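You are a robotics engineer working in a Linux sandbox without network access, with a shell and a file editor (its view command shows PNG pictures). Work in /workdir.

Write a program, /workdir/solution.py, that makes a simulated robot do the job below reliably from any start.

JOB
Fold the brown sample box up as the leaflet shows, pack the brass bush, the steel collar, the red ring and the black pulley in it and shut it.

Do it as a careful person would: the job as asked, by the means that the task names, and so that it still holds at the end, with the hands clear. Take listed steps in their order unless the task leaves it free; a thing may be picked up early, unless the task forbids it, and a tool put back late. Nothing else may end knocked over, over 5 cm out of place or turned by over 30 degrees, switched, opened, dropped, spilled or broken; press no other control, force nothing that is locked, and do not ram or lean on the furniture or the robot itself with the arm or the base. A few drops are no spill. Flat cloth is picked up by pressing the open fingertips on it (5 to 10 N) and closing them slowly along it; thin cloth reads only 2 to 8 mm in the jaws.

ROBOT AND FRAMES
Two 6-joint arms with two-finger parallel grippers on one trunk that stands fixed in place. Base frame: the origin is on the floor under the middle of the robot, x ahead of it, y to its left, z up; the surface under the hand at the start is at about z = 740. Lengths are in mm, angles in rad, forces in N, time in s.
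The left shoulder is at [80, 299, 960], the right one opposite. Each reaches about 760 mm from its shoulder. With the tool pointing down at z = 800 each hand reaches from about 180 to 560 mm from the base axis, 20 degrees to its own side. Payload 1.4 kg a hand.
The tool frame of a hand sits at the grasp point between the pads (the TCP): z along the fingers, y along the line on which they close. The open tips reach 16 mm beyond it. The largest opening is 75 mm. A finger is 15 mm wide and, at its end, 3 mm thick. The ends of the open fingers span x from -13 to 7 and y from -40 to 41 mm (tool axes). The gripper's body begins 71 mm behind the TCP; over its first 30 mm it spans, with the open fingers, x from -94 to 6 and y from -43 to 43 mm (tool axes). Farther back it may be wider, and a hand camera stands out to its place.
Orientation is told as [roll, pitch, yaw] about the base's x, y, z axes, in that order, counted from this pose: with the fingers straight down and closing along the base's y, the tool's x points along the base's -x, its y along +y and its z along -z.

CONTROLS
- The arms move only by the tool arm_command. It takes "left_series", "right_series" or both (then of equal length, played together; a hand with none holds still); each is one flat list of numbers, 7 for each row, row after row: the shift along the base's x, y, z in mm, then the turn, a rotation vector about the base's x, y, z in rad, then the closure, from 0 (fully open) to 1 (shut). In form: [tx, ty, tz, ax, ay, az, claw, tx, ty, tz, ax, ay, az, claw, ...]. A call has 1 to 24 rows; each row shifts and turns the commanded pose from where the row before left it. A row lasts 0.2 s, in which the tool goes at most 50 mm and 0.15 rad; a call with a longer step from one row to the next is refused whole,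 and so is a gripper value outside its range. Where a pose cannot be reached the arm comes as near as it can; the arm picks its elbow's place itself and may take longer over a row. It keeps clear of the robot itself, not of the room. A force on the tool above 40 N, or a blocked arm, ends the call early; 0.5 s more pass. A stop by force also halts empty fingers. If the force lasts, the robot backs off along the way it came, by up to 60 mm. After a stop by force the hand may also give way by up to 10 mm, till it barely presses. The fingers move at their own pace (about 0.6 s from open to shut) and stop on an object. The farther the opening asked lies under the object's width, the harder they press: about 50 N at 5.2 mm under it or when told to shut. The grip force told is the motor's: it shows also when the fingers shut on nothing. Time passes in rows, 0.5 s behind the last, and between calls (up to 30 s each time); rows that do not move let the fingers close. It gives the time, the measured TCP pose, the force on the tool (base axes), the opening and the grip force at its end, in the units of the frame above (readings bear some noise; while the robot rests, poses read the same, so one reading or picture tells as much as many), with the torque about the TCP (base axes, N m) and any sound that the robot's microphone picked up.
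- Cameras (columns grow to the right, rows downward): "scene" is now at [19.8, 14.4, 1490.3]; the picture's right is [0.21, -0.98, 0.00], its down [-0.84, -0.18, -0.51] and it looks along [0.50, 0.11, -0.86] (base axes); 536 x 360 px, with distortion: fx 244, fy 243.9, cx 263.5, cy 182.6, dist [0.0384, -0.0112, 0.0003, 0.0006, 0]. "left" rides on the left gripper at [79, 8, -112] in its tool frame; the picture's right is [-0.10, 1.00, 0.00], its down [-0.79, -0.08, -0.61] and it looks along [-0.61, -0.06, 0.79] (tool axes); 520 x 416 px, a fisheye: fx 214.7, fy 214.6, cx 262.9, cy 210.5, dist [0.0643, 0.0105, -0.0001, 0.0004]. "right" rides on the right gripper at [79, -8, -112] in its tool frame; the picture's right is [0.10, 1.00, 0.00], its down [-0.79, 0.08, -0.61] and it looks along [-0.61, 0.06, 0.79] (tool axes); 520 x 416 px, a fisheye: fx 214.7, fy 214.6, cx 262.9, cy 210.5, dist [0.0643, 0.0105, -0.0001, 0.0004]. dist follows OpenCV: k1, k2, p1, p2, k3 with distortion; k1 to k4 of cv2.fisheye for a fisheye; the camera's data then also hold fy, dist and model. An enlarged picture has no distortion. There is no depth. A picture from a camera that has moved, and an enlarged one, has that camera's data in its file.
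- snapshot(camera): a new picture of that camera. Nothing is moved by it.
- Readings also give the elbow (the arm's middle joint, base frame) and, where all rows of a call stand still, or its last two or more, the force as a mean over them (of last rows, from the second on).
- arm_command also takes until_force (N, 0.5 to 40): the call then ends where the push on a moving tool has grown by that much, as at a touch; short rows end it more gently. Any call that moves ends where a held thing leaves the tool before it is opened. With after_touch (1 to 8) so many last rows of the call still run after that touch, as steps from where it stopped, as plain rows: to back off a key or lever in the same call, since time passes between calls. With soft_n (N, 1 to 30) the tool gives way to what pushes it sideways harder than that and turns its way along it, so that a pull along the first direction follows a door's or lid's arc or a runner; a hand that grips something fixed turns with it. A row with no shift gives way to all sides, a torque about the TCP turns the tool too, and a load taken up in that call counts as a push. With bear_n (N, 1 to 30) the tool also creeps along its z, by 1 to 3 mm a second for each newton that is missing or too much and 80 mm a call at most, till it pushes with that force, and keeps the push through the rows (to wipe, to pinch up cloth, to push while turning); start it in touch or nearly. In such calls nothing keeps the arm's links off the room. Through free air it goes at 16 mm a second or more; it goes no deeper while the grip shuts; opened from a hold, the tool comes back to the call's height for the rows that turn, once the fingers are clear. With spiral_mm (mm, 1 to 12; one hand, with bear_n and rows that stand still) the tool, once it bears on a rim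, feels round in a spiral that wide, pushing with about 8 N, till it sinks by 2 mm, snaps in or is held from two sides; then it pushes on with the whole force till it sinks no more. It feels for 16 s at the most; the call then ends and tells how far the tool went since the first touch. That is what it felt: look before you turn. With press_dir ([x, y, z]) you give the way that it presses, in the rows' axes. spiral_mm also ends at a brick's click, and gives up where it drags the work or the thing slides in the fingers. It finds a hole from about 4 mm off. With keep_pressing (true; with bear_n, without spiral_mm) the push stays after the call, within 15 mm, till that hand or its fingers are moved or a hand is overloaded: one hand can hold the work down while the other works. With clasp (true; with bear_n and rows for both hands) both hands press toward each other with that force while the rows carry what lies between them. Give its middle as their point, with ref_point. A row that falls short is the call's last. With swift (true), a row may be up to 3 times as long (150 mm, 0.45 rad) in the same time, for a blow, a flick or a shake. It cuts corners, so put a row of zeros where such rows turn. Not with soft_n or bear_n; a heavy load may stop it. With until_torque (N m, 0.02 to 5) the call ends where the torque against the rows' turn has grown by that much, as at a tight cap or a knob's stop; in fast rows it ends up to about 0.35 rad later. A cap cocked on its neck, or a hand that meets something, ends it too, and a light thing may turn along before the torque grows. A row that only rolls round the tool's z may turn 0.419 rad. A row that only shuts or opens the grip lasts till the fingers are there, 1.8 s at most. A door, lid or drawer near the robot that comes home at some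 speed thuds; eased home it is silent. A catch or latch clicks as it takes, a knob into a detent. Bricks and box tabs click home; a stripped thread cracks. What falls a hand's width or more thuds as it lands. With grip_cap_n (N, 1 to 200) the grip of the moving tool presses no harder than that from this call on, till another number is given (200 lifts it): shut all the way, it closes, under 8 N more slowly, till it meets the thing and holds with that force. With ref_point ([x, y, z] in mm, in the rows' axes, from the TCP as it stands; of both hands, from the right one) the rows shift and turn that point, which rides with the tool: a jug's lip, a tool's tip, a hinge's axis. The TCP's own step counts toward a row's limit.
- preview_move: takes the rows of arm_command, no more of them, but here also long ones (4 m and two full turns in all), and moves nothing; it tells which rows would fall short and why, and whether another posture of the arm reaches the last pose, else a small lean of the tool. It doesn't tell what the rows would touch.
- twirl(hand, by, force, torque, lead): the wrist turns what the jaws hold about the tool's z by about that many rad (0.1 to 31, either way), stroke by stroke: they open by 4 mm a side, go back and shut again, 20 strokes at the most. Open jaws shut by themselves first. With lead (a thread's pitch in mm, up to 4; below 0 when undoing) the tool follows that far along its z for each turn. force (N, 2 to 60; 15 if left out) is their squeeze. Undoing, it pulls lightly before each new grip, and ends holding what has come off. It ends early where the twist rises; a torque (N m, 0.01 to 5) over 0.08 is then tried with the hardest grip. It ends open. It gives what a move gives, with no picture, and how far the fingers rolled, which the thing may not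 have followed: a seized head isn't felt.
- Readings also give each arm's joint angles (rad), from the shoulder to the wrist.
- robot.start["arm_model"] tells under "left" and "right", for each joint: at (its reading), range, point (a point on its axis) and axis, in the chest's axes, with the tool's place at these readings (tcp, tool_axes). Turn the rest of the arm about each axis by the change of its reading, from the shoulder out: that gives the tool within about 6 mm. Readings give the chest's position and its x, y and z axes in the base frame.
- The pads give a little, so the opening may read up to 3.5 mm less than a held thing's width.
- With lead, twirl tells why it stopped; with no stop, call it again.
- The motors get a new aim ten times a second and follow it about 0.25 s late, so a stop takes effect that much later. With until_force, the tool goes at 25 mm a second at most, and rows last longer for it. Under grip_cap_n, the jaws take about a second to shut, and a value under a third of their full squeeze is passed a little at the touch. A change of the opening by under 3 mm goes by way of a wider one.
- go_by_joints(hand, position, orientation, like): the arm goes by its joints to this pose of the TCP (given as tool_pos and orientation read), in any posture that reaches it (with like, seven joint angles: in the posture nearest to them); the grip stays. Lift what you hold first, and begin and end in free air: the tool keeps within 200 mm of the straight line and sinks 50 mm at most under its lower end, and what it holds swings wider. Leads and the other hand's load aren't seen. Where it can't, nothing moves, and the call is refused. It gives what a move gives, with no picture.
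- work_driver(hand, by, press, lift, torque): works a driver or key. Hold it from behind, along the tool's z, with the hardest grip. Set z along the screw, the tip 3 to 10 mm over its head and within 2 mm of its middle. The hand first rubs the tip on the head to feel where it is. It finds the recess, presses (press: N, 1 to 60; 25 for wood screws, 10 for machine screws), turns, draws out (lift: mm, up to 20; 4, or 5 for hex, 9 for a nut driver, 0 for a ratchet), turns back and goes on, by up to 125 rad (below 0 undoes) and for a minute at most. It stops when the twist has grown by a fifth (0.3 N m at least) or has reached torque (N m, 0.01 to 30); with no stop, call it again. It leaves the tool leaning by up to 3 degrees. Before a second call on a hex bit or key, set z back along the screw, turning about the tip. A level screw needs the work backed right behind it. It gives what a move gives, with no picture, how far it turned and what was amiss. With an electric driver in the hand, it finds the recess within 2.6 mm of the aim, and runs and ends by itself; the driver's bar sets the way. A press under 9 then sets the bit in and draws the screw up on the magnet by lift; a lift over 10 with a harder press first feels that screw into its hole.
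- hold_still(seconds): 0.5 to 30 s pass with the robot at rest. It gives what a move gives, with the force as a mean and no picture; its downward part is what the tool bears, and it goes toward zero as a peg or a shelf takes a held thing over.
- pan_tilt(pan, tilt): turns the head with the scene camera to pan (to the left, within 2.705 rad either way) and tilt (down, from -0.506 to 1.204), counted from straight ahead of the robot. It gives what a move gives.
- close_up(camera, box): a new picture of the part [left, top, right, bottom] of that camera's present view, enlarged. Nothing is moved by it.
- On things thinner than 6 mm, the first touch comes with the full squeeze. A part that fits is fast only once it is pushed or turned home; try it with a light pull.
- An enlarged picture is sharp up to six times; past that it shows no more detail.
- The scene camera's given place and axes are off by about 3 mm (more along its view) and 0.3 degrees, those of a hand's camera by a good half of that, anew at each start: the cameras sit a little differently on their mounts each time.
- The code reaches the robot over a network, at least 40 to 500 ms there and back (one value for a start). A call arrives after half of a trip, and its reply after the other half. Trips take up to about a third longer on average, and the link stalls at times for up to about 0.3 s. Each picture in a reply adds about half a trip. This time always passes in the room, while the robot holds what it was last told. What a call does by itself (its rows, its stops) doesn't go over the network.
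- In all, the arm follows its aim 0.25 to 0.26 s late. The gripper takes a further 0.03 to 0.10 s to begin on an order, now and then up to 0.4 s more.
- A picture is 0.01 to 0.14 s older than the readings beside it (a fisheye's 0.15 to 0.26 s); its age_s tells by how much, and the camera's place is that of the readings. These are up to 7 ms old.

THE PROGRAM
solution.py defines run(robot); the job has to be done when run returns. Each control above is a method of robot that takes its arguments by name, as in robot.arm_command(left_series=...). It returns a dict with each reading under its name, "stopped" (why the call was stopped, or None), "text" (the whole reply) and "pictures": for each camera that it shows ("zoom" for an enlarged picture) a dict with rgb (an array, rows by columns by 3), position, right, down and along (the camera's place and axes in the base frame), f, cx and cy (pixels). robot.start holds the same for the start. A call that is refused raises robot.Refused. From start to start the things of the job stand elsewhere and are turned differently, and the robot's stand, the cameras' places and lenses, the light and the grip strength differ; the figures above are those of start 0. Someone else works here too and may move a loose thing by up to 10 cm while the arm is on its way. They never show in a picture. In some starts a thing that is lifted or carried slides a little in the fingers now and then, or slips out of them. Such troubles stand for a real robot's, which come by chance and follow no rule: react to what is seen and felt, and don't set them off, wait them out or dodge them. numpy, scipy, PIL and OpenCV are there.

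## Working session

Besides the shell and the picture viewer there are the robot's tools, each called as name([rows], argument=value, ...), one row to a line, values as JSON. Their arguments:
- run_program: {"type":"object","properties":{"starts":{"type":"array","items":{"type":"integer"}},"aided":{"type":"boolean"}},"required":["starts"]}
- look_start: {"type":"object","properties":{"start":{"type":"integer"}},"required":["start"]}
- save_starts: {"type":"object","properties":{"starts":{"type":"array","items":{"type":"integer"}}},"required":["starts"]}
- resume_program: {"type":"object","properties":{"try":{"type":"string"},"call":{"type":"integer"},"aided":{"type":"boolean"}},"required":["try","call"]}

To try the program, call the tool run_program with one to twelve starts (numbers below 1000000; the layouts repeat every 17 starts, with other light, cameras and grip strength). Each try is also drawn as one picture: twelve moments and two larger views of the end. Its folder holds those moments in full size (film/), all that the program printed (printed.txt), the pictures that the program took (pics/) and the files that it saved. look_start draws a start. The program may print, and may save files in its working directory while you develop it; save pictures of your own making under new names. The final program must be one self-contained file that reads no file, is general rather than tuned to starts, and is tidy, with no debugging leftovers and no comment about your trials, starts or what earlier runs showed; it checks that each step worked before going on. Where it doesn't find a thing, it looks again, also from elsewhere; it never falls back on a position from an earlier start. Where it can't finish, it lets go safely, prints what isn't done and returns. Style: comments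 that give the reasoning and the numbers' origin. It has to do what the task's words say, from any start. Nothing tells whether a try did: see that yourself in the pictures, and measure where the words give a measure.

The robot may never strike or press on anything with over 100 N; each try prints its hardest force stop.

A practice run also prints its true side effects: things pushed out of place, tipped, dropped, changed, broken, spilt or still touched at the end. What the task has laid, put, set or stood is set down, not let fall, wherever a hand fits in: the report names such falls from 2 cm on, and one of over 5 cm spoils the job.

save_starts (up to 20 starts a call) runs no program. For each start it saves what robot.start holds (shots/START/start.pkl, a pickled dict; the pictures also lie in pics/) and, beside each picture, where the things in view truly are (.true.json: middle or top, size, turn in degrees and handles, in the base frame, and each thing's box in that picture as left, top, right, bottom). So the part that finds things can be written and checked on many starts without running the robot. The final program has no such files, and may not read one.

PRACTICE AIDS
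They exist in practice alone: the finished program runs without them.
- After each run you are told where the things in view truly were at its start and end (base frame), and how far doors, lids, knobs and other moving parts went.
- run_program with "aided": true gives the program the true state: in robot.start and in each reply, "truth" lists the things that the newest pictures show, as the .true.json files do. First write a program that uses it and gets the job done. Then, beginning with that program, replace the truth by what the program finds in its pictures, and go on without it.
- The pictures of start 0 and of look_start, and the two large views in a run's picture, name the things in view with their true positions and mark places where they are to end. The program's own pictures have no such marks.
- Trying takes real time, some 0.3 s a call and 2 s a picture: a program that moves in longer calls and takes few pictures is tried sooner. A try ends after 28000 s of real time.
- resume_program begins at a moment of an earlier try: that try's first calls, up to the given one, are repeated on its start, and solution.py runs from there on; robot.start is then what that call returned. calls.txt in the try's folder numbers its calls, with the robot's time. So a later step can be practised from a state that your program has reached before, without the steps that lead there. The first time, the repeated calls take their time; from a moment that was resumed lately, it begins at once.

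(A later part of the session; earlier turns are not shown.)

run_program(starts=[120,124,125,128,129,130,131,132,133,134,135,139], aided=true)

```text
start 120: the program ran to its end; ended at 640 s after 348 calls; force stops 0; side effects: none; picture: runs/089_start120/film.png
truly, at the start (base frame, mm): brown sample box middle [422.0, 85.0, 741.0], turned 154.0 degrees; brass bush middle [466.0, 335.0, 750.0], turned 19.0 degrees; brown sample box inside top [421.0, 84.0, 743.0], turned 154.0 degrees; steel collar middle [650.0, -270.0, 748.0], turned -135.0 degrees; red ring middle [504.0, -323.0, 749.0], turned 139.0 degrees; black pulley middle [615.0, 423.0, 749.0], turned 102.0 degrees; brown sample box lid middle [337.0, -92.0, 741.0], turned to -0.0 degrees (shut 90.0, open 0.0); brown sample box lid flap middle [298.0, -174.0, 741.0], turned to 0.0 degrees (shut 90.0, open 0.0); brown sample box right lid wing middle [241.0, -49.0, 741.0], turned to 0.0 degrees (shut 90.0, open 0.0); brown sample box left lid wing middle [431.0, -140.0, 741.0], turned to 0.0 degrees (shut 90.0, open 0.0); brown sample box back wall middle [378.0, -6.0, 741.0], turned to -0.0 degrees (shut 90.0, open 0.0); brown sample box right back ear middle [275.0, 45.0, 741.0], turned to 0.0 degrees (shut 90.0, open 0.0); brown sample box left back ear middle [483.0, -55.0, 741.0], turned to 0.0 degrees (shut 90.0, open 0.0); brown sample box right side middle [318.0, 135.0, 741.0], turned to 0.0 degrees (shut 90.0, open 0.0); brown sample box left side middle [526.0, 35.0, 741.0], turned to 0.0 degrees (shut 90.0, open 0.0); brown sample box right front ear middle [362.0, 227.0, 741.0], turned to -0.0 degrees (shut 90.0, open 0.0)
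truly, at the end (base frame, mm): brown sample box middle [422.0, 85.0, 741.0], turned 154.0 degrees; brass bush middle [374.0, 417.0, 750.0], turned 34.0 degrees; brown sample box inside top [421.0, 84.0, 743.0], turned 154.0 degrees; steel collar middle [716.0, -287.0, 748.0], turned -65.0 degrees; red ring middle [501.0, -324.0, 749.0], turned 137.0 degrees; black pulley middle [489.0, 406.0, 749.0], turned 63.0 degrees; brown sample box right front ear middle [362.0, 227.0, 741.0], turned to -0.0 degrees (shut 90.0, open 0.0); brown sample box lid flap middle [298.0, -174.0, 741.0], turned to 0.0 degrees (shut 90.0, open 0.0); brown sample box right side middle [318.0, 135.0, 741.0], turned to 0.0 degrees (shut 90.0, open 0.0); brown sample box inner wall middle [489.0, 225.0, 741.0], turned to -0.0 degrees (shut 90.0, open 0.0); brown sample box wall top middle [478.0, 201.0, 741.0], turned to -0.0 degrees (shut 90.0, open 0.0); brown sample box front wall middle [466.0, 176.0, 741.0], turned to -0.0 degrees (shut 90.0, open 0.0); brown sample box left lid wing middle [431.0, -140.0, 741.0], turned to 0.0 degrees (shut 90.0, open 0.0); brown sample box lid middle [337.0, -92.0, 741.0], turned to -0.0 degrees (shut 90.0, open 0.0); brown sample box right back ear middle [275.0, 45.0, 741.0], turned to 0.0 degrees (shut 90.0, open 0.0); brown sample box right lid wing middle [241.0, -49.0, 741.0], turned to 0.0 degrees (shut 90.0, open 0.0)
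truly, parts that move: brown sample box lid turns from 90 (shut) to 0 (open) degrees: -0 at the start, -0 to -0 on the way, -0 at the end; brown sample box lid flap turns from 90 (shut) to 0 (open) degrees: 0 at the start, 0 to 0 on the way, 0 at the end; brown sample box right lid wing turns from 90 (shut) to 0 (open) degrees: 0 at the start, 0 to 0 on the way, 0 at the end; brown sample box left lid wing turns from 90 (shut) to 0 (open) degrees: 0 at the start, 0 to 0 on the way, 0 at the end; brown sample box back wall turns from 90 (shut) to 0 (open) degrees: -0 at the start, -0 to -0 on the way, -0 at the end; brown sample box right back ear turns from 90 (shut) to 0 (open) degrees: 0 at the start, 0 to 0 on the way, 0 at the end; brown sample box left back ear turns from 90 (shut) to 0 (open) degrees: 0 at the start, 0 to 0 on the way, 0 at the end; brown sample box right side turns from 90 (shut) to 0 (open) degrees: 0 at the start, 0 to 0 on the way, 0 at the end

start 124: the program ran to its end; ended at 555 s after 344 calls; force stops 0; side effects: none; picture: runs/089_start124/film.png
truly, at the start (base frame, mm): brown sample box middle [451.0, -155.0, 741.0], turned -14.0 degrees; brass bush middle [575.0, 259.0, 750.0], turned 77.0 degrees; brown sample box inside top [452.0, -153.0, 743.0], turned -14.0 degrees; steel collar middle [345.0, -394.0, 748.0], turned -113.0 degrees; red ring middle [648.0, -283.0, 749.0], turned -94.0 degrees; black pulley middle [490.0, 239.0, 749.0], turned 95.0 degrees; brown sample box left front ear middle [314.0, -227.0, 741.0], turned to -0.0 degrees (shut 90.0, open 0.0); brown sample box left side middle [339.0, -127.0, 741.0], turned to 0.0 degrees (shut 90.0, open 0.0); brown sample box front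 wall middle [427.0, -253.0, 741.0], turned to -0.0 degrees (shut 90.0, open 0.0); brown sample box wall top middle [420.0, -279.0, 741.0], turned to -0.0 degrees (shut 90.0, open 0.0); brown sample box inner wall middle [414.0, -306.0, 741.0], turned to 0.0 degrees (shut 90.0, open 0.0); brown sample box left back ear middle [363.0, -30.0, 741.0], turned to 0.0 degrees (shut 90.0, open 0.0); brown sample box back wall middle [476.0, -57.0, 741.0], turned to -0.0 degrees (shut 90.0, open 0.0); brown sample box right front ear middle [539.0, -282.0, 741.0], turned to -0.0 degrees (shut 90.0, open 0.0); brown sample box right side middle [563.0, -183.0, 741.0], turned to 0.0 degrees (shut 90.0, open 0.0); brown sample box right back ear middle [587.0, -86.0, 741.0], turned to 0.0 degrees (shut 90.0, open 0.0)
truly, at the end (base frame, mm): brown sample box middle [451.0, -155.0, 741.0], turned -14.0 degrees; brass bush middle [452.0, 368.0, 750.0], turned 90.0 degrees; brown sample box inside top [452.0, -153.0, 743.0], turned -14.0 degrees; steel collar middle [379.0, -417.0, 748.0], turned -116.0 degrees; red ring middle [648.0, -283.0, 749.0], turned -94.0 degrees; black pulley middle [366.0, 339.0, 749.0], turned 110.0 degrees; brown sample box left front ear middle [314.0, -227.0, 741.0], turned to -0.0 degrees (shut 90.0, open 0.0); brown sample box inner wall middle [414.0, -306.0, 741.0], turned to 0.0 degrees (shut 90.0, open 0.0); brown sample box wall top middle [420.0, -279.0, 741.0], turned to -0.0 degrees (shut 90.0, open 0.0); brown sample box front wall middle [427.0, -253.0, 741.0], turned to -0.0 degrees (shut 90.0, open 0.0); brown sample box left side middle [339.0, -127.0, 741.0], turned to 0.0 degrees (shut 90.0, open 0.0); brown sample box right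 front ear middle [539.0, -282.0, 741.0], turned to -0.0 degrees (shut 90.0, open 0.0); brown sample box left lid wing middle [397.0, 64.0, 741.0], turned to 0.0 degrees (shut 90.0, open 0.0); brown sample box right side middle [563.0, -183.0, 741.0], turned to 0.0 degrees (shut 90.0, open 0.0); brown sample box left back ear middle [363.0, -30.0, 741.0], turned to 0.0 degrees (shut 90.0, open 0.0); brown sample box lid flap middle [521.0, 124.0, 741.0], turned to 0.0 degrees (shut 90.0, open 0.0)
truly, parts that move: brown sample box left front ear turns from 90 (shut) to 0 (open) degrees: -0 at the start, -0 to -0 on the way, -0 at the end; brown sample box left side turns from 90 (shut) to 0 (open) degrees: 0 at the start, 0 to 0 on the way, 0 at the end; brown sample box front wall turns from 90 (shut) to 0 (open) degrees: -0 at the start, -0 to -0 on the way, -0 at the end; brown sample box wall top turns from 90 (shut) to 0 (open) degrees: -0 at the start, -0 to -0 on the way, -0 at the end; brown sample box inner wall turns from 90 (shut) to 0 (open) degrees: 0 at the start, 0 to 0 on the way, 0 at the end; brown sample box left back ear turns from 90 (shut) to 0 (open) degrees: 0 at the start, 0 to 0 on the way, 0 at the end; brown sample box back wall turns from 90 (shut) to 0 (open) degrees: -0 at the start, -0 to -0 on the way, -0 at the end; brown sample box right front ear turns from 90 (shut) to 0 (open) degrees: -0 at the start, -0 to -0 on the way, -0 at the end

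start 125: the program ran to its end; ended at 1389 s after 694 calls; force stops 0; side effects: none; picture: runs/089_start125/film.png
truly, at the start (base frame, mm): brown sample box middle [472.0, -99.0, 741.0], turned 176.0 degrees; brass bush middle [430.0, 256.0, 750.0], turned 109.0 degrees; brown sample box inside top [472.0, -101.0, 743.0], turned 176.0 degrees; red ring middle [498.0, -455.0, 749.0], turned 100.0 degrees; black pulley middle [582.0, 360.0, 749.0], turned 106.0 degrees; brown sample box right back ear middle [349.0, -190.0, 741.0], turned to 0.0 degrees (shut 90.0, open 0.0); brown sample box right lid wing middle [351.0, -290.0, 741.0], turned to 0.0 degrees (shut 90.0, open 0.0); brown sample box right side middle [356.0, -90.0, 741.0], turned to 0.0 degrees (shut 90.0, open 0.0); brown sample box back wall middle [464.0, -200.0, 741.0], turned to -0.0 degrees (shut 90.0, open 0.0); brown sample box lid middle [457.0, -295.0, 741.0], turned to 0.0 degrees (shut 90.0, open 0.0); brown sample box right front ear middle [365.0, 12.0, 741.0], turned to -0.0 degrees (shut 90.0, open 0.0); brown sample box lid flap middle [450.0, -385.0, 741.0], turned to 0.0 degrees (shut 90.0, open 0.0); brown sample box left back ear middle [579.0, -208.0, 741.0], turned to 0.0 degrees (shut 90.0, open 0.0); brown sample box inner wall middle [484.0, 56.0, 741.0], turned to 0.0 degrees (shut 90.0, open 0.0); brown sample box wall top middle [482.0, 29.0, 741.0], turned to -0.0 degrees (shut 90.0, open 0.0); brown sample box left lid wing middle [561.0, -306.0, 741.0], turned to 0.0 degrees (shut 90.0, open 0.0)
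truly, at the end (base frame, mm): brown sample box inside top [394.0, 18.0, 743.0], turned 176.0 degrees; brown sample box wall top middle [400.0, 93.0, 790.0], turned to 79.7 degrees (shut 90.0, open 0.0); brown sample box front wall middle [400.0, 97.0, 766.0], turned to 89.5 degrees (shut 90.0, open 0.0); brown sample box inner wall middle [399.0, 90.0, 767.0], turned to 99.3 degrees (shut 90.0, open 0.0); brown sample box back wall middle [389.0, -56.0, 766.0], turned to 90.5 degrees (shut 90.0, open 0.0); brown sample box right side middle [303.0, 27.0, 766.0], turned to 89.5 degrees (shut 90.0, open 0.0); brown sample box right lid wing middle [307.0, 24.0, 768.0], turned to 87.8 degrees (shut 90.0, open 0.0); brown sample box lid middle [394.0, 16.0, 786.0], turned to 92.1 degrees (shut 90.0, open 0.0); brown sample box left side middle [486.0, 13.0, 766.0], turned to 89.5 degrees (shut 90.0, open 0.0)
truly, parts that move: brown sample box right back ear turns from 90 (shut) to 0 (open) degrees: 0 at the start, -0.5 to 134.4 on the way, 91.1 at the end; brown sample box right lid wing turns from 90 (shut) to 0 (open) degrees: 0 at the start, 0 to 128.5 on the way, 87.8 at the end; brown sample box right side turns from 90 (shut) to 0 (open) degrees: 0 at the start, 0 to 134 on the way, 89.5 at the end; brown sample box back wall turns from 90 (shut) to 0 (open) degrees: -0 at the start, -1.6 to 90.5 on the way, 90.5 at the end; brown sample box lid turns from 90 (shut) to 0 (open) degrees: 0 at the start, -1.9 to 92.1 on the way, 92.1 at the end; brown sample box right front ear turns from 90 (shut) to 0 (open) degrees: -0 at the start, -0.5 to 139.4 on the way, 89.6 at the end; brown sample box lid flap turns from 90 (shut) to 0 (open) degrees: 0 at the start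, 0 to 131.1 on the way, 88.2 at the end; brown sample box left back ear turns from 90 (shut) to 0 (open) degrees: 0 at the start, -6.4 to 130.7 on the way, 91 at the end

start 128: the program ran to its end; ended at 747 s after 389 calls; force stops 0; side effects: none; picture: runs/089_start128/film.png
truly, at the start (base frame, mm): brown sample box middle [445.0, 135.0, 741.0], turned 178.0 degrees; brass bush middle [498.0, 405.0, 750.0], turned -80.0 degrees; brown sample box inside top [445.0, 133.0, 743.0], turned 178.0 degrees; steel collar middle [606.0, -277.0, 748.0], turned -62.0 degrees; red ring middle [363.0, -305.0, 749.0], turned 108.0 degrees; black pulley middle [575.0, 349.0, 749.0], turned -104.0 degrees; brown sample box right lid wing middle [334.0, -61.0, 741.0], turned to 0.0 degrees (shut 90.0, open 0.0); brown sample box right back ear middle [327.0, 38.0, 741.0], turned to 0.0 degrees (shut 90.0, open 0.0); brown sample box right side middle [329.0, 138.0, 741.0], turned to 0.0 degrees (shut 90.0, open 0.0); brown sample box right front ear middle [332.0, 240.0, 741.0], turned to -0.0 degrees (shut 90.0, open 0.0); brown sample box lid middle [440.0, -61.0, 741.0], turned to 0.0 degrees (shut 90.0, open 0.0); brown sample box back wall middle [442.0, 34.0, 741.0], turned to -0.0 degrees (shut 90.0, open 0.0); brown sample box lid flap middle [437.0, -152.0, 741.0], turned to 0.0 degrees (shut 90.0, open 0.0); brown sample box front wall middle [448.0, 236.0, 741.0], turned to -0.0 degrees (shut 90.0, open 0.0); brown sample box wall top middle [448.0, 263.0, 741.0], turned to -0.0 degrees (shut 90.0, open 0.0); brown sample box inner wall middle [449.0, 290.0, 741.0], turned to 0.0 degrees (shut 90.0, open 0.0)
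truly, at the end (base frame, mm): brown sample box middle [445.0, 135.0, 741.0], turned 178.0 degrees; brass bush middle [498.0, 405.0, 750.0], turned -80.0 degrees; brown sample box inside top [445.0, 133.0, 743.0], turned 178.0 degrees; steel collar middle [708.0, -294.0, 748.0], turned -65.0 degrees; red ring middle [381.0, -338.0, 749.0], turned 101.0 degrees; black pulley middle [385.0, 423.0, 749.0], turned -28.0 degrees; brown sample box right front ear middle [332.0, 240.0, 741.0], turned to -0.0 degrees (shut 90.0, open 0.0); brown sample box inner wall middle [449.0, 290.0, 741.0], turned to 0.0 degrees (shut 90.0, open 0.0); brown sample box wall top middle [448.0, 263.0, 741.0], turned to -0.0 degrees (shut 90.0, open 0.0); brown sample box front wall middle [448.0, 236.0, 741.0], turned to -0.0 degrees (shut 90.0, open 0.0); brown sample box right side middle [329.0, 138.0, 741.0], turned to 0.0 degrees (shut 90.0, open 0.0); brown sample box lid flap middle [437.0, -152.0, 741.0], turned to 0.0 degrees (shut 90.0, open 0.0); brown sample box right lid wing middle [334.0, -61.0, 741.0], turned to 0.0 degrees (shut 90.0, open 0.0); brown sample box left front ear middle [563.0, 234.0, 741.0], turned to -0.0 degrees (shut 90.0, open 0.0); brown sample box lid middle [440.0, -61.0, 741.0], turned to 0.0 degrees (shut 90.0, open 0.0); brown sample box right back ear middle [327.0, 38.0, 741.0], turned to 0.0 degrees (shut 90.0, open 0.0)
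truly, parts that move: brown sample box right lid wing turns from 90 (shut) to 0 (open) degrees: 0 at the start, 0 to 0 on the way, 0 at the end; brown sample box right back ear turns from 90 (shut) to 0 (open) degrees: 0 at the start, 0 to 0 on the way, 0 at the end; brown sample box right side turns from 90 (shut) to 0 (open) degrees: 0 at the start, 0 to 0 on the way, 0 at the end; brown sample box right front ear turns from 90 (shut) to 0 (open) degrees: -0 at the start, -0 to -0 on the way, -0 at the end; brown sample box lid turns from 90 (shut) to 0 (open) degrees: 0 at the start, 0 to 0 on the way, 0 at the end; brown sample box back wall turns from 90 (shut) to 0 (open) degrees: -0 at the start, -0 to -0 on the way, -0 at the end; brown sample box lid flap turns from 90 (shut) to 0 (open) degrees: 0 at the start, 0 to 0 on the way, 0 at the end; brown sample box front wall turns from 90 (shut) to 0 (open) degrees: -0 at the start, -0 to -0 on the way, -0 at the end

start 129: the program ran to its end; ended at 2265 s after 1823 calls; force stops 0; side effects: sample box flap is still touched; picture: runs/089_start129/film.png
truly, at the start (base frame, mm): brown sample box middle [325.0, 171.0, 741.0], turned 160.0 degrees; brass bush middle [602.0, 380.0, 750.0], turned 170.0 degrees; brown sample box inside top [324.0, 169.0, 743.0], turned 160.0 degrees; steel collar middle [348.0, -210.0, 748.0], turned -79.0 degrees; red ring middle [425.0, -268.0, 749.0], turned -60.0 degrees; black pulley middle [412.0, 460.0, 749.0], turned 145.0 degrees; brown sample box lid middle [257.0, -14.0, 741.0], turned to 0.0 degrees (shut 90.0, open 0.0); brown sample box left lid wing middle [355.0, -53.0, 741.0], turned to 0.0 degrees (shut 90.0, open 0.0);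 brown sample box lid flap middle [226.0, -99.0, 741.0], turned to 0.0 degrees (shut 90.0, open 0.0); brown sample box back wall middle [290.0, 76.0, 741.0], turned to -0.0 degrees (shut 90.0, open 0.0); brown sample box right lid wing middle [157.0, 20.0, 741.0], turned to 0.0 degrees (shut 90.0, open 0.0); brown sample box left back ear middle [399.0, 37.0, 741.0], turned to 0.0 degrees (shut 90.0, open 0.0); brown sample box right front ear middle [252.0, 307.0, 741.0], turned to -0.0 degrees (shut 90.0, open 0.0); brown sample box front wall middle [359.0, 265.0, 741.0], turned to -0.0 degrees (shut 90.0, open 0.0); brown sample box right side middle [216.0, 211.0, 741.0], turned to 0.0 degrees (shut 90.0, open 0.0); brown sample box wall top middle [369.0, 291.0, 741.0], turned to -0.0 degrees (shut 90.0, open 0.0)
truly, at the end (base frame, mm): brown sample box middle [393.0, 134.0, 742.0], turned -179.0 degrees; brown sample box inside top [393.0, 132.0, 743.0], turned -179.0 degrees; steel collar middle [392.0, -336.0, 748.0], turned -104.0 degrees; red ring middle [312.0, -369.0, 749.0], turned -113.0 degrees; brown sample box lid flap middle [396.0, -122.0, 757.0], turned to 126.8 degrees (shut 90.0, open 0.0); brown sample box lid middle [395.0, -62.0, 741.0], turned to -0.0 degrees (shut 90.0, open 0.0); brown sample box right lid wing middle [305.0, -67.0, 760.0], turned to 80.5 degrees (shut 90.0, open 0.0); brown sample box right back ear middle [328.0, 53.0, 766.0], turned to 74.4 degrees (shut 90.0, open 0.0); brown sample box left back ear middle [460.0, 55.0, 766.0], turned to 75.4 degrees (shut 90.0, open 0.0); brown sample box right side middle [301.0, 133.0, 766.0], turned to 88.7 degrees (shut 90.0, open 0.0); brown sample box back wall middle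 [394.0, 33.0, 741.0], turned to -0.0 degrees (shut 90.0, open 0.0); brown sample box wall top middle [391.0, 208.0, 790.0], turned to 81.0 degrees (shut 90.0, open 0.0); brown sample box inner wall middle [391.0, 204.0, 767.0], turned to 98.0 degrees (shut 90.0, open 0.0); brown sample box left side middle [485.0, 135.0, 766.0], turned to 88.7 degrees (shut 90.0, open 0.0); brown sample box front wall middle [391.0, 211.0, 766.0], turned to 89.5 degrees (shut 90.0, open 0.0); brown sample box right front ear middle [329.0, 206.0, 766.0], turned to 89.6 degrees (shut 90.0, open 0.0)
truly, parts that move: brown sample box lid turns from 90 (shut) to 0 (open) degrees: 0 at the start, -1.4 to 1.7 on the way, -0 at the end; brown sample box left lid wing turns from 90 (shut) to 0 (open) degrees: 0 at the start, -0.1 to 139.4 on the way, 78.6 at the end; brown sample box lid flap turns from 90 (shut) to 0 (open) degrees: 0 at the start, 0 to 127.4 on the way, 126.8 at the end; brown sample box back wall turns from 90 (shut) to 0 (open) degrees: -0 at the start, -1.6 to 2.5 on the way, -0 at the end; brown sample box right lid wing turns from 90 (shut) to 0 (open) degrees: 0 at the start, 0 to 138.3 on the way, 80.5 at the end; brown sample box left back ear turns from 90 (shut) to 0 (open) degrees: 0 at the start, -6 to 136.5 on the way, 75.4 at the end; brown sample box right front ear turns from 90 (shut) to 0 (open) degrees: -0 at the start, -4 to 137.6 on the way, 89.6 at the end; brown sample box front wall turns from 90 (shut) to 0 (open) degrees: -0 at the start, -0.4 to 90.8 on the way, 89.5 at the end

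start 130: the program ran to its end; ended at 500 s after 352 calls; force stops 0; side effects: none; picture: runs/089_start130/film.png
truly, at the start (base frame, mm): brown sample box middle [439.0, -64.0, 741.0], turned 21.0 degrees; brass bush middle [475.0, 361.0, 750.0], turned -2.0 degrees; brown sample box inside top [438.0, -62.0, 743.0], turned 21.0 degrees; steel collar middle [533.0, -351.0, 748.0], turned -146.0 degrees; red ring middle [325.0, -337.0, 749.0], turned 52.0 degrees; black pulley middle [552.0, 215.0, 749.0], turned -129.0 degrees; brown sample box left front ear middle [367.0, -201.0, 741.0], turned to -0.0 degrees (shut 90.0, open 0.0); brown sample box left side middle [331.0, -105.0, 741.0], turned to 0.0 degrees (shut 90.0, open 0.0); brown sample box front wall middle [474.0, -158.0, 741.0], turned to -0.0 degrees (shut 90.0, open 0.0); brown sample box wall top middle [484.0, -184.0, 741.0], turned to -0.0 degrees (shut 90.0, open 0.0); brown sample box inner wall middle [493.0, -209.0, 741.0], turned to 0.0 degrees (shut 90.0, open 0.0); brown sample box left lid wing middle [270.0, 86.0, 741.0], turned to 0.0 degrees (shut 90.0, open 0.0); brown sample box lid middle [370.0, 120.0, 741.0], turned to 0.0 degrees (shut 90.0, open 0.0); brown sample box lid flap middle [338.0, 205.0, 741.0], turned to 0.0 degrees (shut 90.0, open 0.0); brown sample box back wall middle [404.0, 30.0, 741.0], turned to -0.0 degrees (shut 90.0, open 0.0); brown sample box left back ear middle [296.0, -11.0, 741.0], turned to 0.0 degrees (shut 90.0, open 0.0)
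truly, at the end (base frame, mm): brown sample box middle [439.0, -64.0, 741.0], turned 21.0 degrees; brass bush middle [475.0, 361.0, 750.0], turned -2.0 degrees; brown sample box inside top [438.0, -62.0, 743.0], turned 21.0 degrees; steel collar middle [299.0, -413.0, 748.0], turned 164.0 degrees; red ring middle [395.0, -422.0, 749.0], turned 38.0 degrees; black pulley middle [561.0, 211.0, 749.0], turned -122.0 degrees; brown sample box lid flap middle [338.0, 205.0, 741.0], turned to 0.0 degrees (shut 90.0, open 0.0); brown sample box left front ear middle [367.0, -201.0, 741.0], turned to -0.0 degrees (shut 90.0, open 0.0); brown sample box lid middle [370.0, 120.0, 741.0], turned to 0.0 degrees (shut 90.0, open 0.0); brown sample box inner wall middle [493.0, -209.0, 741.0], turned to 0.0 degrees (shut 90.0, open 0.0); brown sample box wall top middle [484.0, -184.0, 741.0], turned to -0.0 degrees (shut 90.0, open 0.0); brown sample box right lid wing middle [467.0, 160.0, 741.0], turned to 0.0 degrees (shut 90.0, open 0.0); brown sample box left side middle [331.0, -105.0, 741.0], turned to 0.0 degrees (shut 90.0, open 0.0); brown sample box front wall middle [474.0, -158.0, 741.0], turned to -0.0 degrees (shut 90.0, open 0.0); brown sample box left lid wing middle [270.0, 86.0, 741.0], turned to 0.0 degrees (shut 90.0, open 0.0); brown sample box back wall middle [404.0, 30.0, 741.0], turned to -0.0 degrees (shut 90.0, open 0.0)
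truly, parts that move: brown sample box left front ear turns from 90 (shut) to 0 (open) degrees: -0 at the start, -0 to -0 on the way, -0 at the end; brown sample box left side turns from 90 (shut) to 0 (open) degrees: 0 at the start, 0 to 0 on the way, 0 at the end; brown sample box front wall turns from 90 (shut) to 0 (open) degrees: -0 at the start, -0 to -0 on the way, -0 at the end; brown sample box wall top turns from 90 (shut) to 0 (open) degrees: -0 at the start, -0 to -0 on the way, -0 at the end; brown sample box inner wall turns from 90 (shut) to 0 (open) degrees: 0 at the start, 0 to 0 on the way, 0 at the end; brown sample box left lid wing turns from 90 (shut) to 0 (open) degrees: 0 at the start, 0 to 0 on the way, 0 at the end; brown sample box lid turns from 90 (shut) to 0 (open) degrees: 0 at the start, 0 to 0 on the way, 0 at the end; brown sample box lid flap turns from 90 (shut) to 0 (open) degrees: 0 at the start, 0 to 0 on the way, 0 at the end

start 131: the program ran to its end; ended at 1199 s after 765 calls; force stops 0; side effects: none; picture: runs/089_start131/film.png
truly, at the start (base frame, mm): brown sample box middle [492.0, 115.0, 741.0], turned 167.0 degrees; brass bush middle [693.0, 299.0, 750.0], turned 97.0 degrees; brown sample box inside top [492.0, 114.0, 743.0], turned 167.0 degrees; steel collar middle [492.0, -300.0, 748.0], turned 174.0 degrees; red ring middle [341.0, -250.0, 749.0], turned -98.0 degrees; black pulley middle [354.0, 354.0, 749.0], turned -39.0 degrees; brown sample box right lid wing middle [344.0, -54.0, 741.0], turned to 0.0 degrees (shut 90.0, open 0.0); brown sample box right front ear middle [403.0, 242.0, 741.0], turned to -0.0 degrees (shut 90.0, open 0.0); brown sample box right side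 middle [379.0, 142.0, 741.0], turned to 0.0 degrees (shut 90.0, open 0.0); brown sample box lid middle [447.0, -76.0, 741.0], turned to 0.0 degrees (shut 90.0, open 0.0); brown sample box lid flap middle [426.0, -164.0, 741.0], turned to 0.0 degrees (shut 90.0, open 0.0); brown sample box right back ear middle [357.0, 44.0, 741.0], turned to 0.0 degrees (shut 90.0, open 0.0); brown sample box front wall middle [515.0, 213.0, 741.0], turned to -0.0 degrees (shut 90.0, open 0.0); brown sample box back wall middle [469.0, 17.0, 741.0], turned to -0.0 degrees (shut 90.0, open 0.0); brown sample box wall top middle [522.0, 240.0, 741.0], turned to -0.0 degrees (shut 90.0, open 0.0); brown sample box inner wall middle [528.0, 266.0, 741.0], turned to 0.0 degrees (shut 90.0, open 0.0)
truly, at the end (base frame, mm): brown sample box inside top [395.0, 2.0, 743.0], turned 178.0 degrees; brown sample box wall top middle [398.0, 77.0, 790.0], turned to 79.9 degrees (shut 90.0, open 0.0); brown sample box front wall middle [398.0, 80.0, 766.0], turned to 89.5 degrees (shut 90.0, open 0.0); brown sample box inner wall middle [398.0, 73.0, 767.0], turned to 99.1 degrees (shut 90.0, open 0.0); brown sample box back wall middle [392.0, -73.0, 766.0], turned to 90.5 degrees (shut 90.0, open 0.0); brown sample box right side middle [304.0, 7.0, 766.0], turned to 89.5 degrees (shut 90.0, open 0.0); brown sample box right lid wing middle [307.0, 4.0, 768.0], turned to 87.8 degrees (shut 90.0, open 0.0); brown sample box lid middle [395.0, -1.0, 786.0], turned to 92.2 degrees (shut 90.0, open 0.0); brown sample box left side middle [487.0, 0.0, 766.0], turned to 89.5 degrees (shut 90.0, open 0.0)
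truly, parts that move: brown sample box right lid wing turns from 90 (shut) to 0 (open) degrees: 0 at the start, 0 to 139.3 on the way, 87.8 at the end; brown sample box right front ear turns from 90 (shut) to 0 (open) degrees: -0 at the start, -4.8 to 137.3 on the way, 89.6 at the end; brown sample box right side turns from 90 (shut) to 0 (open) degrees: 0 at the start, 0 to 137.9 on the way, 89.5 at the end; brown sample box lid turns from 90 (shut) to 0 (open) degrees: 0 at the start, -1.8 to 92.2 on the way, 92.2 at the end; brown sample box lid flap turns from 90 (shut) to 0 (open) degrees: 0 at the start, 0 to 139.9 on the way, 88.1 at the end; brown sample box right back ear turns from 90 (shut) to 0 (open) degrees: 0 at the start, -5 to 137.2 on the way, 90 at the end; brown sample box front wall turns from 90 (shut) to 0 (open) degrees: -0 at the start, -0.2 to 92 on the way, 89.5 at the end; brown sample box back wall turns from 90 (shut) to 0 (open) degrees: -0 at the start, -1.6 to 90.5 on the way, 90.5 at the end

start 132: the program ran to its end; ended at 1072 s after 661 calls; force stops 0; side effects: none; picture: runs/089_start132/film.png
truly, at the start (base frame, mm): brown sample box middle [436.0, 118.0, 741.0], turned 173.0 degrees; brass bush middle [571.0, 396.0, 750.0], turned -47.0 degrees; brown sample box inside top [436.0, 116.0, 743.0], turned 173.0 degrees; steel collar middle [401.0, -210.0, 748.0], turned 13.0 degrees; red ring middle [431.0, -289.0, 749.0], turned 101.0 degrees; black pulley middle [316.0, 464.0, 749.0], turned -133.0 degrees; brown sample box right front ear middle [333.0, 233.0, 741.0], turned to -0.0 degrees (shut 90.0, open 0.0); brown sample box right lid wing middle [308.0, -68.0, 741.0], turned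 to 0.0 degrees (shut 90.0, open 0.0); brown sample box right back ear middle [309.0, 32.0, 741.0], turned to 0.0 degrees (shut 90.0, open 0.0); brown sample box right side middle [321.0, 131.0, 741.0], turned to 0.0 degrees (shut 90.0, open 0.0); brown sample box front wall middle [447.0, 218.0, 741.0], turned to -0.0 degrees (shut 90.0, open 0.0); brown sample box wall top middle [450.0, 245.0, 741.0], turned to -0.0 degrees (shut 90.0, open 0.0); brown sample box inner wall middle [454.0, 272.0, 741.0], turned to 0.0 degrees (shut 90.0, open 0.0); brown sample box lid middle [413.0, -77.0, 741.0], turned to 0.0 degrees (shut 90.0, open 0.0); brown sample box back wall middle [424.0, 18.0, 741.0], turned to -0.0 degrees (shut 90.0, open 0.0); brown sample box lid flap middle [403.0, -167.0, 741.0], turned to 0.0 degrees (shut 90.0, open 0.0)
truly, at the end (base frame, mm): brown sample box inside top [390.0, 11.0, 743.0], turned 173.0 degrees; brown sample box wall top middle [399.0, 85.0, 790.0], turned to 79.8 degrees (shut 90.0, open 0.0); brown sample box front wall middle [399.0, 88.0, 766.0], turned to 89.5 degrees (shut 90.0, open 0.0); brown sample box inner wall middle [398.0, 81.0, 767.0], turned to 99.2 degrees (shut 90.0, open 0.0); brown sample box back wall middle [381.0, -64.0, 766.0], turned to 90.4 degrees (shut 90.0, open 0.0); brown sample box right side middle [299.0, 23.0, 766.0], turned to 89.5 degrees (shut 90.0, open 0.0); brown sample box right lid wing middle [303.0, 20.0, 768.0], turned to 87.8 degrees (shut 90.0, open 0.0); brown sample box lid middle [389.0, 8.0, 786.0], turned to 92.2 degrees (shut 90.0, open 0.0); brown sample box left side middle [481.0, 1.0, 766.0], turned to 89.5 degrees (shut 90.0, open 0.0)
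truly, parts that move: brown sample box right front ear turns from 90 (shut) to 0 (open) degrees: -0 at the start, -5 to 137.4 on the way, 89.6 at the end; brown sample box right lid wing turns from 90 (shut) to 0 (open) degrees: 0 at the start, 0 to 136.5 on the way, 87.8 at the end; brown sample box right back ear turns from 90 (shut) to 0 (open) degrees: 0 at the start, -5.2 to 135.1 on the way, 89.9 at the end; brown sample box right side turns from 90 (shut) to 0 (open) degrees: 0 at the start, 0 to 138.1 on the way, 89.5 at the end; brown sample box front wall turns from 90 (shut) to 0 (open) degrees: -0 at the start, -0.3 to 91.7 on the way, 89.5 at the end; brown sample box wall top turns from 90 (shut) to 0 (open) degrees: -0 at the start, -0.3 to 95.7 on the way, 79.8 at the end; brown sample box inner wall turns from 90 (shut) to 0 (open) degrees: 0 at the start, 0 to 108.4 on the way, 99.2 at the end; brown sample box lid turns from 90 (shut) to 0 (open) degrees: 0 at the start, -1.8 to 92.2 on the way, 92.2 at the end

start 133: the program ran to its end; ended at 1525 s after 830 calls; force stops 0; side effects: none; picture: runs/089_start133/film.png
truly, at the start (base frame, mm): brown sample box middle [423.0, 72.0, 741.0], turned -178.0 degrees; brass bush middle [537.0, 364.0, 750.0], turned 80.0 degrees; brown sample box inside top [423.0, 71.0, 743.0], turned -178.0 degrees; steel collar middle [529.0, -229.0, 748.0], turned -144.0 degrees; red ring middle [476.0, -354.0, 749.0], turned 84.0 degrees; black pulley middle [382.0, 372.0, 749.0], turned -6.0 degrees; brown sample box right lid wing middle [326.0, -131.0, 741.0], turned to 0.0 degrees (shut 90.0, open 0.0); brown sample box right back ear middle [311.0, -32.0, 741.0], turned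 to 0.0 degrees (shut 90.0, open 0.0); brown sample box right front ear middle [303.0, 170.0, 741.0], turned to -0.0 degrees (shut 90.0, open 0.0); brown sample box lid middle [431.0, -124.0, 741.0], turned to 0.0 degrees (shut 90.0, open 0.0); brown sample box inner wall middle [416.0, 227.0, 741.0], turned to 0.0 degrees (shut 90.0, open 0.0); brown sample box wall top middle [418.0, 200.0, 741.0], turned to -0.0 degrees (shut 90.0, open 0.0); brown sample box front wall middle [419.0, 173.0, 741.0], turned to -0.0 degrees (shut 90.0, open 0.0); brown sample box back wall middle [427.0, -28.0, 741.0], turned to -0.0 degrees (shut 90.0, open 0.0); brown sample box lid flap middle [434.0, -215.0, 741.0], turned to 0.0 degrees (shut 90.0, open 0.0); brown sample box right side middle [307.0, 68.0, 741.0], turned to 0.0 degrees (shut 90.0, open 0.0)
truly, at the end (base frame, mm): brown sample box middle [513.0, 86.0, 741.0], turned 159.0 degrees; brass bush middle [493.0, 134.0, 753.0], turned -37.0 degrees; brown sample box inside top [512.0, 84.0, 743.0], turned 159.0 degrees; steel collar middle [471.0, 67.0, 751.0], turned -119.0 degrees; red ring middle [532.0, 43.0, 752.0], turned 162.0 degrees; black pulley middle [554.0, 103.0, 752.0], turned -128.0 degrees; brown sample box lid flap middle [481.0, 2.0, 927.0], turned to 69.7 degrees (shut 90.0, open 0.0); brown sample box lid middle [474.0, -16.0, 849.0], turned to 42.2 degrees (shut 90.0, open 0.0); brown sample box right lid wing middle [394.0, 34.0, 852.0], turned to 73.6 degrees (shut 90.0, open 0.0); brown sample box left lid wing middle [567.0, -32.0, 852.0], turned to 72.4 degrees (shut 90.0, open 0.0); brown sample box back wall middle [480.0, -1.0, 759.0], turned to 48.0 degrees (shut 90.0, open 0.0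); brown sample box right back ear middle [425.0, 39.0, 766.0], turned to 85.5 degrees (shut 90.0, open 0.0); brown sample box left back ear middle [547.0, -8.0, 766.0], turned to 85.5 degrees (shut 90.0, open 0.0); brown sample box right front ear middle [480.0, 177.0, 766.0], turned to 89.9 degrees (shut 90.0, open 0.0); brown sample box right side middle [427.0, 119.0, 766.0], turned to 88.5 degrees (shut 90.0, open 0.0); brown sample box wall top middle [539.0, 154.0, 790.0], turned to 78.9 degrees (shut 90.0, open 0.0)
truly, parts that move: brown sample box right lid wing turns from 90 (shut) to 0 (open) degrees: 0 at the start, 0 to 138 on the way, 73.6 at the end; brown sample box right back ear turns from 90 (shut) to 0 (open) degrees: 0 at the start, -3.5 to 136.3 on the way, 85.5 at the end; brown sample box right front ear turns from 90 (shut) to 0 (open) degrees: -0 at the start, -3.4 to 138 on the way, 89.9 at the end; brown sample box lid turns from 90 (shut) to 0 (open) degrees: 0 at the start, -1.8 to 73.3 on the way, 42.2 at the end; brown sample box inner wall turns from 90 (shut) to 0 (open) degrees: 0 at the start, 0 to 107.7 on the way, 100.1 at the end; brown sample box wall top turns from 90 (shut) to 0 (open) degrees: -0 at the start, -0.8 to 96.6 on the way, 78.9 at the end; brown sample box front wall turns from 90 (shut) to 0 (open) degrees: -0 at the start, -0.2 to 90.1 on the way, 89.5 at the end; brown sample box back wall turns from 90 (shut) to 0 (open) degrees: -0 at the start, -2.9 to 90.5 on the way, 48 at the end

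start 134: the program ran to its end; ended at 655 s after 404 calls; force stops 0; side effects: none; picture: runs/089_start134/film.png
truly, at the start (base frame, mm): brown sample box middle [485.0, 173.0, 741.0], turned -175.0 degrees; brass bush middle [681.0, 447.0, 750.0], turned -39.0 degrees; brown sample box inside top [485.0, 171.0, 743.0], turned -175.0 degrees; steel collar middle [643.0, -302.0, 748.0], turned -54.0 degrees; red ring middle [458.0, -229.0, 749.0], turned -38.0 degrees; black pulley middle [592.0, 480.0, 749.0], turned 89.0 degrees; brown sample box right side middle [370.0, 162.0, 741.0], turned to 0.0 degrees (shut 90.0, open 0.0); brown sample box right front ear middle [361.0, 264.0, 741.0], turned to -0.0 degrees (shut 90.0, open 0.0); brown sample box right lid wing middle [399.0, -35.0, 741.0], turned to 0.0 degrees (shut 90.0, open 0.0); brown sample box right back ear middle [379.0, 62.0, 741.0], turned to 0.0 degrees (shut 90.0, open 0.0); brown sample box front wall middle [476.0, 273.0, 741.0], turned to -0.0 degrees (shut 90.0, open 0.0); brown sample box wall top middle [473.0, 300.0, 741.0], turned to -0.0 degrees (shut 90.0, open 0.0); brown sample box inner wall middle [471.0, 327.0, 741.0], turned to 0.0 degrees (shut 90.0, open 0.0); brown sample box back wall middle [494.0, 72.0, 741.0], turned to -0.0 degrees (shut 90.0, open 0.0); brown sample box lid middle [503.0, -23.0, 741.0], turned to 0.0 degrees (shut 90.0, open 0.0); brown sample box lid flap middle [511.0, -113.0, 741.0], turned to 0.0 degrees (shut 90.0, open 0.0)
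truly, at the end (base frame, mm): brown sample box middle [485.0, 173.0, 741.0], turned -175.0 degrees; brass bush middle [491.0, 424.0, 750.0], turned -36.0 degrees; brown sample box inside top [485.0, 171.0, 743.0], turned -175.0 degrees; steel collar middle [710.0, -334.0, 748.0], turned 17.0 degrees; red ring middle [396.0, -339.0, 749.0], turned -57.0 degrees; black pulley middle [394.0, 425.0, 749.0], turned 92.0 degrees; brown sample box right front ear middle [361.0, 264.0, 741.0], turned to -0.0 degrees (shut 90.0, open 0.0); brown sample box right side middle [370.0, 162.0, 741.0], turned to 0.0 degrees (shut 90.0, open 0.0); brown sample box inner wall middle [471.0, 327.0, 741.0], turned to 0.0 degrees (shut 90.0, open 0.0); brown sample box wall top middle [473.0, 300.0, 741.0], turned to -0.0 degrees (shut 90.0, open 0.0); brown sample box front wall middle [476.0, 273.0, 741.0], turned to -0.0 degrees (shut 90.0, open 0.0); brown sample box right back ear middle [379.0, 62.0, 741.0], turned to 0.0 degrees (shut 90.0, open 0.0); brown sample box lid flap middle [511.0, -113.0, 741.0], turned to 0.0 degrees (shut 90.0, open 0.0); brown sample box left front ear middle [591.0, 285.0, 741.0], turned to -0.0 degrees (shut 90.0, open 0.0); brown sample box right lid wing middle [399.0, -35.0, 741.0], turned to 0.0 degrees (shut 90.0, open 0.0); brown sample box back wall middle [494.0, 72.0, 741.0], turned to -0.0 degrees (shut 90.0, open 0.0)
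truly, parts that move: brown sample box right side turns from 90 (shut) to 0 (open) degrees: 0 at the start, 0 to 0 on the way, 0 at the end; brown sample box right front ear turns from 90 (shut) to 0 (open) degrees: -0 at the start, -0 to -0 on the way, -0 at the end; brown sample box right lid wing turns from 90 (shut) to 0 (open) degrees: 0 at the start, 0 to 0 on the way, 0 at the end; brown sample box right back ear turns from 90 (shut) to 0 (open) degrees: 0 at the start, 0 to 0 on the way, 0 at the end; brown sample box front wall turns from 90 (shut) to 0 (open) degrees: -0 at the start, -0 to -0 on the way, -0 at the end; brown sample box wall top turns from 90 (shut) to 0 (open) degrees: -0 at the start, -0 to -0 on the way, -0 at the end; brown sample box inner wall turns from 90 (shut) to 0 (open) degrees: 0 at the start, 0 to 0 on the way, 0 at the end; brown sample box back wall turns from 90 (shut) to 0 (open) degrees: -0 at the start, -0 to -0 on the way, -0 at the end

start 135: the program ran to its end; ended at 1081 s after 616 calls; force stops 0; side effects: none; picture: runs/089_start135/film.png
truly, at the start (base frame, mm): brown sample box middle [337.0, 34.0, 741.0], turned 156.0 degrees; brass bush middle [426.0, 267.0, 750.0], turned -120.0 degrees; brown sample box inside top [336.0, 32.0, 743.0], turned 156.0 degrees; steel collar middle [414.0, -435.0, 748.0], turned 108.0 degrees; red ring middle [373.0, -348.0, 749.0], turned 89.0 degrees; black pulley middle [232.0, 271.0, 749.0], turned -57.0 degrees; brown sample box lid middle [257.0, -146.0, 741.0], turned to 0.0 degrees (shut 90.0, open 0.0); brown sample box back wall middle [296.0, -58.0, 741.0], turned to -0.0 degrees (shut 90.0, open 0.0); brown sample box front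 wall middle [378.0, 126.0, 741.0], turned to -0.0 degrees (shut 90.0, open 0.0); brown sample box right front ear middle [273.0, 174.0, 741.0], turned to -0.0 degrees (shut 90.0, open 0.0); brown sample box left lid wing middle [352.0, -191.0, 741.0], turned to 0.0 degrees (shut 90.0, open 0.0); brown sample box wall top middle [389.0, 151.0, 741.0], turned to -0.0 degrees (shut 90.0, open 0.0); brown sample box left back ear middle [401.0, -105.0, 741.0], turned to 0.0 degrees (shut 90.0, open 0.0); brown sample box right side middle [231.0, 81.0, 741.0], turned to 0.0 degrees (shut 90.0, open 0.0); brown sample box inner wall middle [400.0, 175.0, 741.0], turned to 0.0 degrees (shut 90.0, open 0.0); brown sample box lid flap middle [220.0, -229.0, 741.0], turned to 0.0 degrees (shut 90.0, open 0.0)
truly, at the end (base frame, mm): brown sample box wall top middle [393.0, 90.0, 790.0], turned to 80.0 degrees (shut 90.0, open 0.0); brown sample box front wall middle [393.0, 93.0, 766.0], turned to 89.5 degrees (shut 90.0, open 0.0); brown sample box inner wall middle [393.0, 86.0, 767.0], turned to 99.0 degrees (shut 90.0, open 0.0); brown sample box back wall middle [392.0, -60.0, 766.0], turned to 90.5 degrees (shut 90.0, open 0.0); brown sample box right side middle [301.0, 17.0, 766.0], turned to 89.5 degrees (shut 90.0, open 0.0); brown sample box right lid wing middle [305.0, 15.0, 768.0], turned to 87.8 degrees (shut 90.0, open 0.0); brown sample box lid middle [392.0, 12.0, 786.0], turned to 92.2 degrees (shut 90.0, open 0.0); brown sample box left side middle [484.0, 16.0, 766.0], turned to 89.5 degrees (shut 90.0, open 0.0)
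truly, parts that move: brown sample box lid turns from 90 (shut) to 0 (open) degrees: 0 at the start, -1.8 to 92.2 on the way, 92.2 at the end; brown sample box back wall turns from 90 (shut) to 0 (open) degrees: -0 at the start, -1.9 to 90.5 on the way, 90.5 at the end; brown sample box front wall turns from 90 (shut) to 0 (open) degrees: -0 at the start, -1.3 to 91.7 on the way, 89.5 at the end; brown sample box right front ear turns from 90 (shut) to 0 (open) degrees: -0 at the start, -3.6 to 137.4 on the way, 89.6 at the end; brown sample box left lid wing turns from 90 (shut) to 0 (open) degrees: 0 at the start, 0 to 139.2 on the way, 87.8 at the end; brown sample box wall top turns from 90 (shut) to 0 (open) degrees: -0 at the start, -0.1 to 97.8 on the way, 80 at the end; brown sample box left back ear turns from 90 (shut) to 0 (open) degrees: 0 at the start, -6.8 to 136.7 on the way, 90 at the end; brown sample box right side turns from 90 (shut) to 0 (open) degrees: 0 at the start, 0 to 137.1 on the way, 89.5 at the end

start 139: the program ran to its end; ended at 1168 s after 660 calls; force stops 1, the hardest at 40 N; side effects: none; picture: runs/089_start139/film.png
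truly, at the start (base frame, mm): brown sample box middle [319.0, 78.0, 741.0], turned 155.0 degrees; brass bush middle [469.0, 347.0, 750.0], turned -89.0 degrees; brown sample box inside top [319.0, 76.0, 743.0], turned 155.0 degrees; steel collar middle [480.0, -337.0, 748.0], turned 39.0 degrees; red ring middle [453.0, -105.0, 749.0], turned -9.0 degrees; black pulley middle [241.0, 291.0, 749.0], turned 36.0 degrees; brown sample box left lid wing middle [329.0, -148.0, 741.0], turned to 0.0 degrees (shut 90.0, open 0.0); brown sample box left back ear middle [381.0, -62.0, 741.0], turned to 0.0 degrees (shut 90.0, open 0.0); brown sample box lid middle [235.0, -100.0, 741.0], turned to -0.0 degrees (shut 90.0, open 0.0); brown sample box back wall middle [276.0, -13.0, 741.0], turned to -0.0 degrees (shut 90.0, open 0.0); brown sample box left side middle [424.0, 28.0, 741.0], turned to 0.0 degrees (shut 90.0, open 0.0); brown sample box lid flap middle [196.0, -182.0, 741.0], turned to 0.0 degrees (shut 90.0, open 0.0); brown sample box right lid wing middle [139.0, -57.0, 741.0], turned to 0.0 degrees (shut 90.0, open 0.0); brown sample box right front ear middle [259.0, 220.0, 741.0], turned to -0.0 degrees (shut 90.0, open 0.0); brown sample box inner wall middle [386.0, 218.0, 741.0], turned to -0.0 degrees (shut 90.0, open 0.0); brown sample box wall top middle [374.0, 193.0, 741.0], turned to -0.0 degrees (shut 90.0, open 0.0)
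truly, at the end (base frame, mm): brown sample box wall top middle [402.0, 88.0, 790.0], turned to 78.8 degrees (shut 90.0, open 0.0); brown sample box front wall middle [402.0, 91.0, 766.0], turned to 89.5 degrees (shut 90.0, open 0.0); brown sample box inner wall middle [402.0, 84.0, 767.0], turned to 100.2 degrees (shut 90.0, open 0.0); brown sample box back wall middle [396.0, -62.0, 766.0], turned to 90.4 degrees (shut 90.0, open 0.0); brown sample box right side middle [307.0, 18.0, 766.0], turned to 89.5 degrees (shut 90.0, open 0.0); brown sample box right lid wing middle [311.0, 15.0, 768.0], turned to 87.8 degrees (shut 90.0, open 0.0); brown sample box lid middle [399.0, 9.0, 786.0], turned to 92.2 degrees (shut 90.0, open 0.0); brown sample box left side middle [490.0, 10.0, 766.0], turned to 89.5 degrees (shut 90.0, open 0.0)
truly, parts that move: brown sample box left lid wing turns from 90 (shut) to 0 (open) degrees: 0 at the start, 0 to 138.6 on the way, 87.8 at the end; brown sample box left back ear turns from 90 (shut) to 0 (open) degrees: 0 at the start, -5.7 to 136.7 on the way, 89.9 at the end; brown sample box lid turns from 90 (shut) to 0 (open) degrees: -0 at the start, -1.7 to 92.2 on the way, 92.2 at the end; brown sample box back wall turns from 90 (shut) to 0 (open) degrees: -0 at the start, -1.7 to 90.5 on the way, 90.4 at the end; brown sample box left side turns from 90 (shut) to 0 (open) degrees: 0 at the start, 0 to 138.4 on the way, 89.5 at the end; brown sample box lid flap turns from 90 (shut) to 0 (open) degrees: 0 at the start, 0 to 140.6 on the way, 88.1 at the end; brown sample box right lid wing turns from 90 (shut) to 0 (open) degrees: 0 at the start, 0 to 138.8 on the way, 87.8 at the end; brown sample box right front ear turns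 from 90 (shut) to 0 (open) degrees: -0 at the start, -4.8 to 137.7 on the way, 89.6 at the end
```

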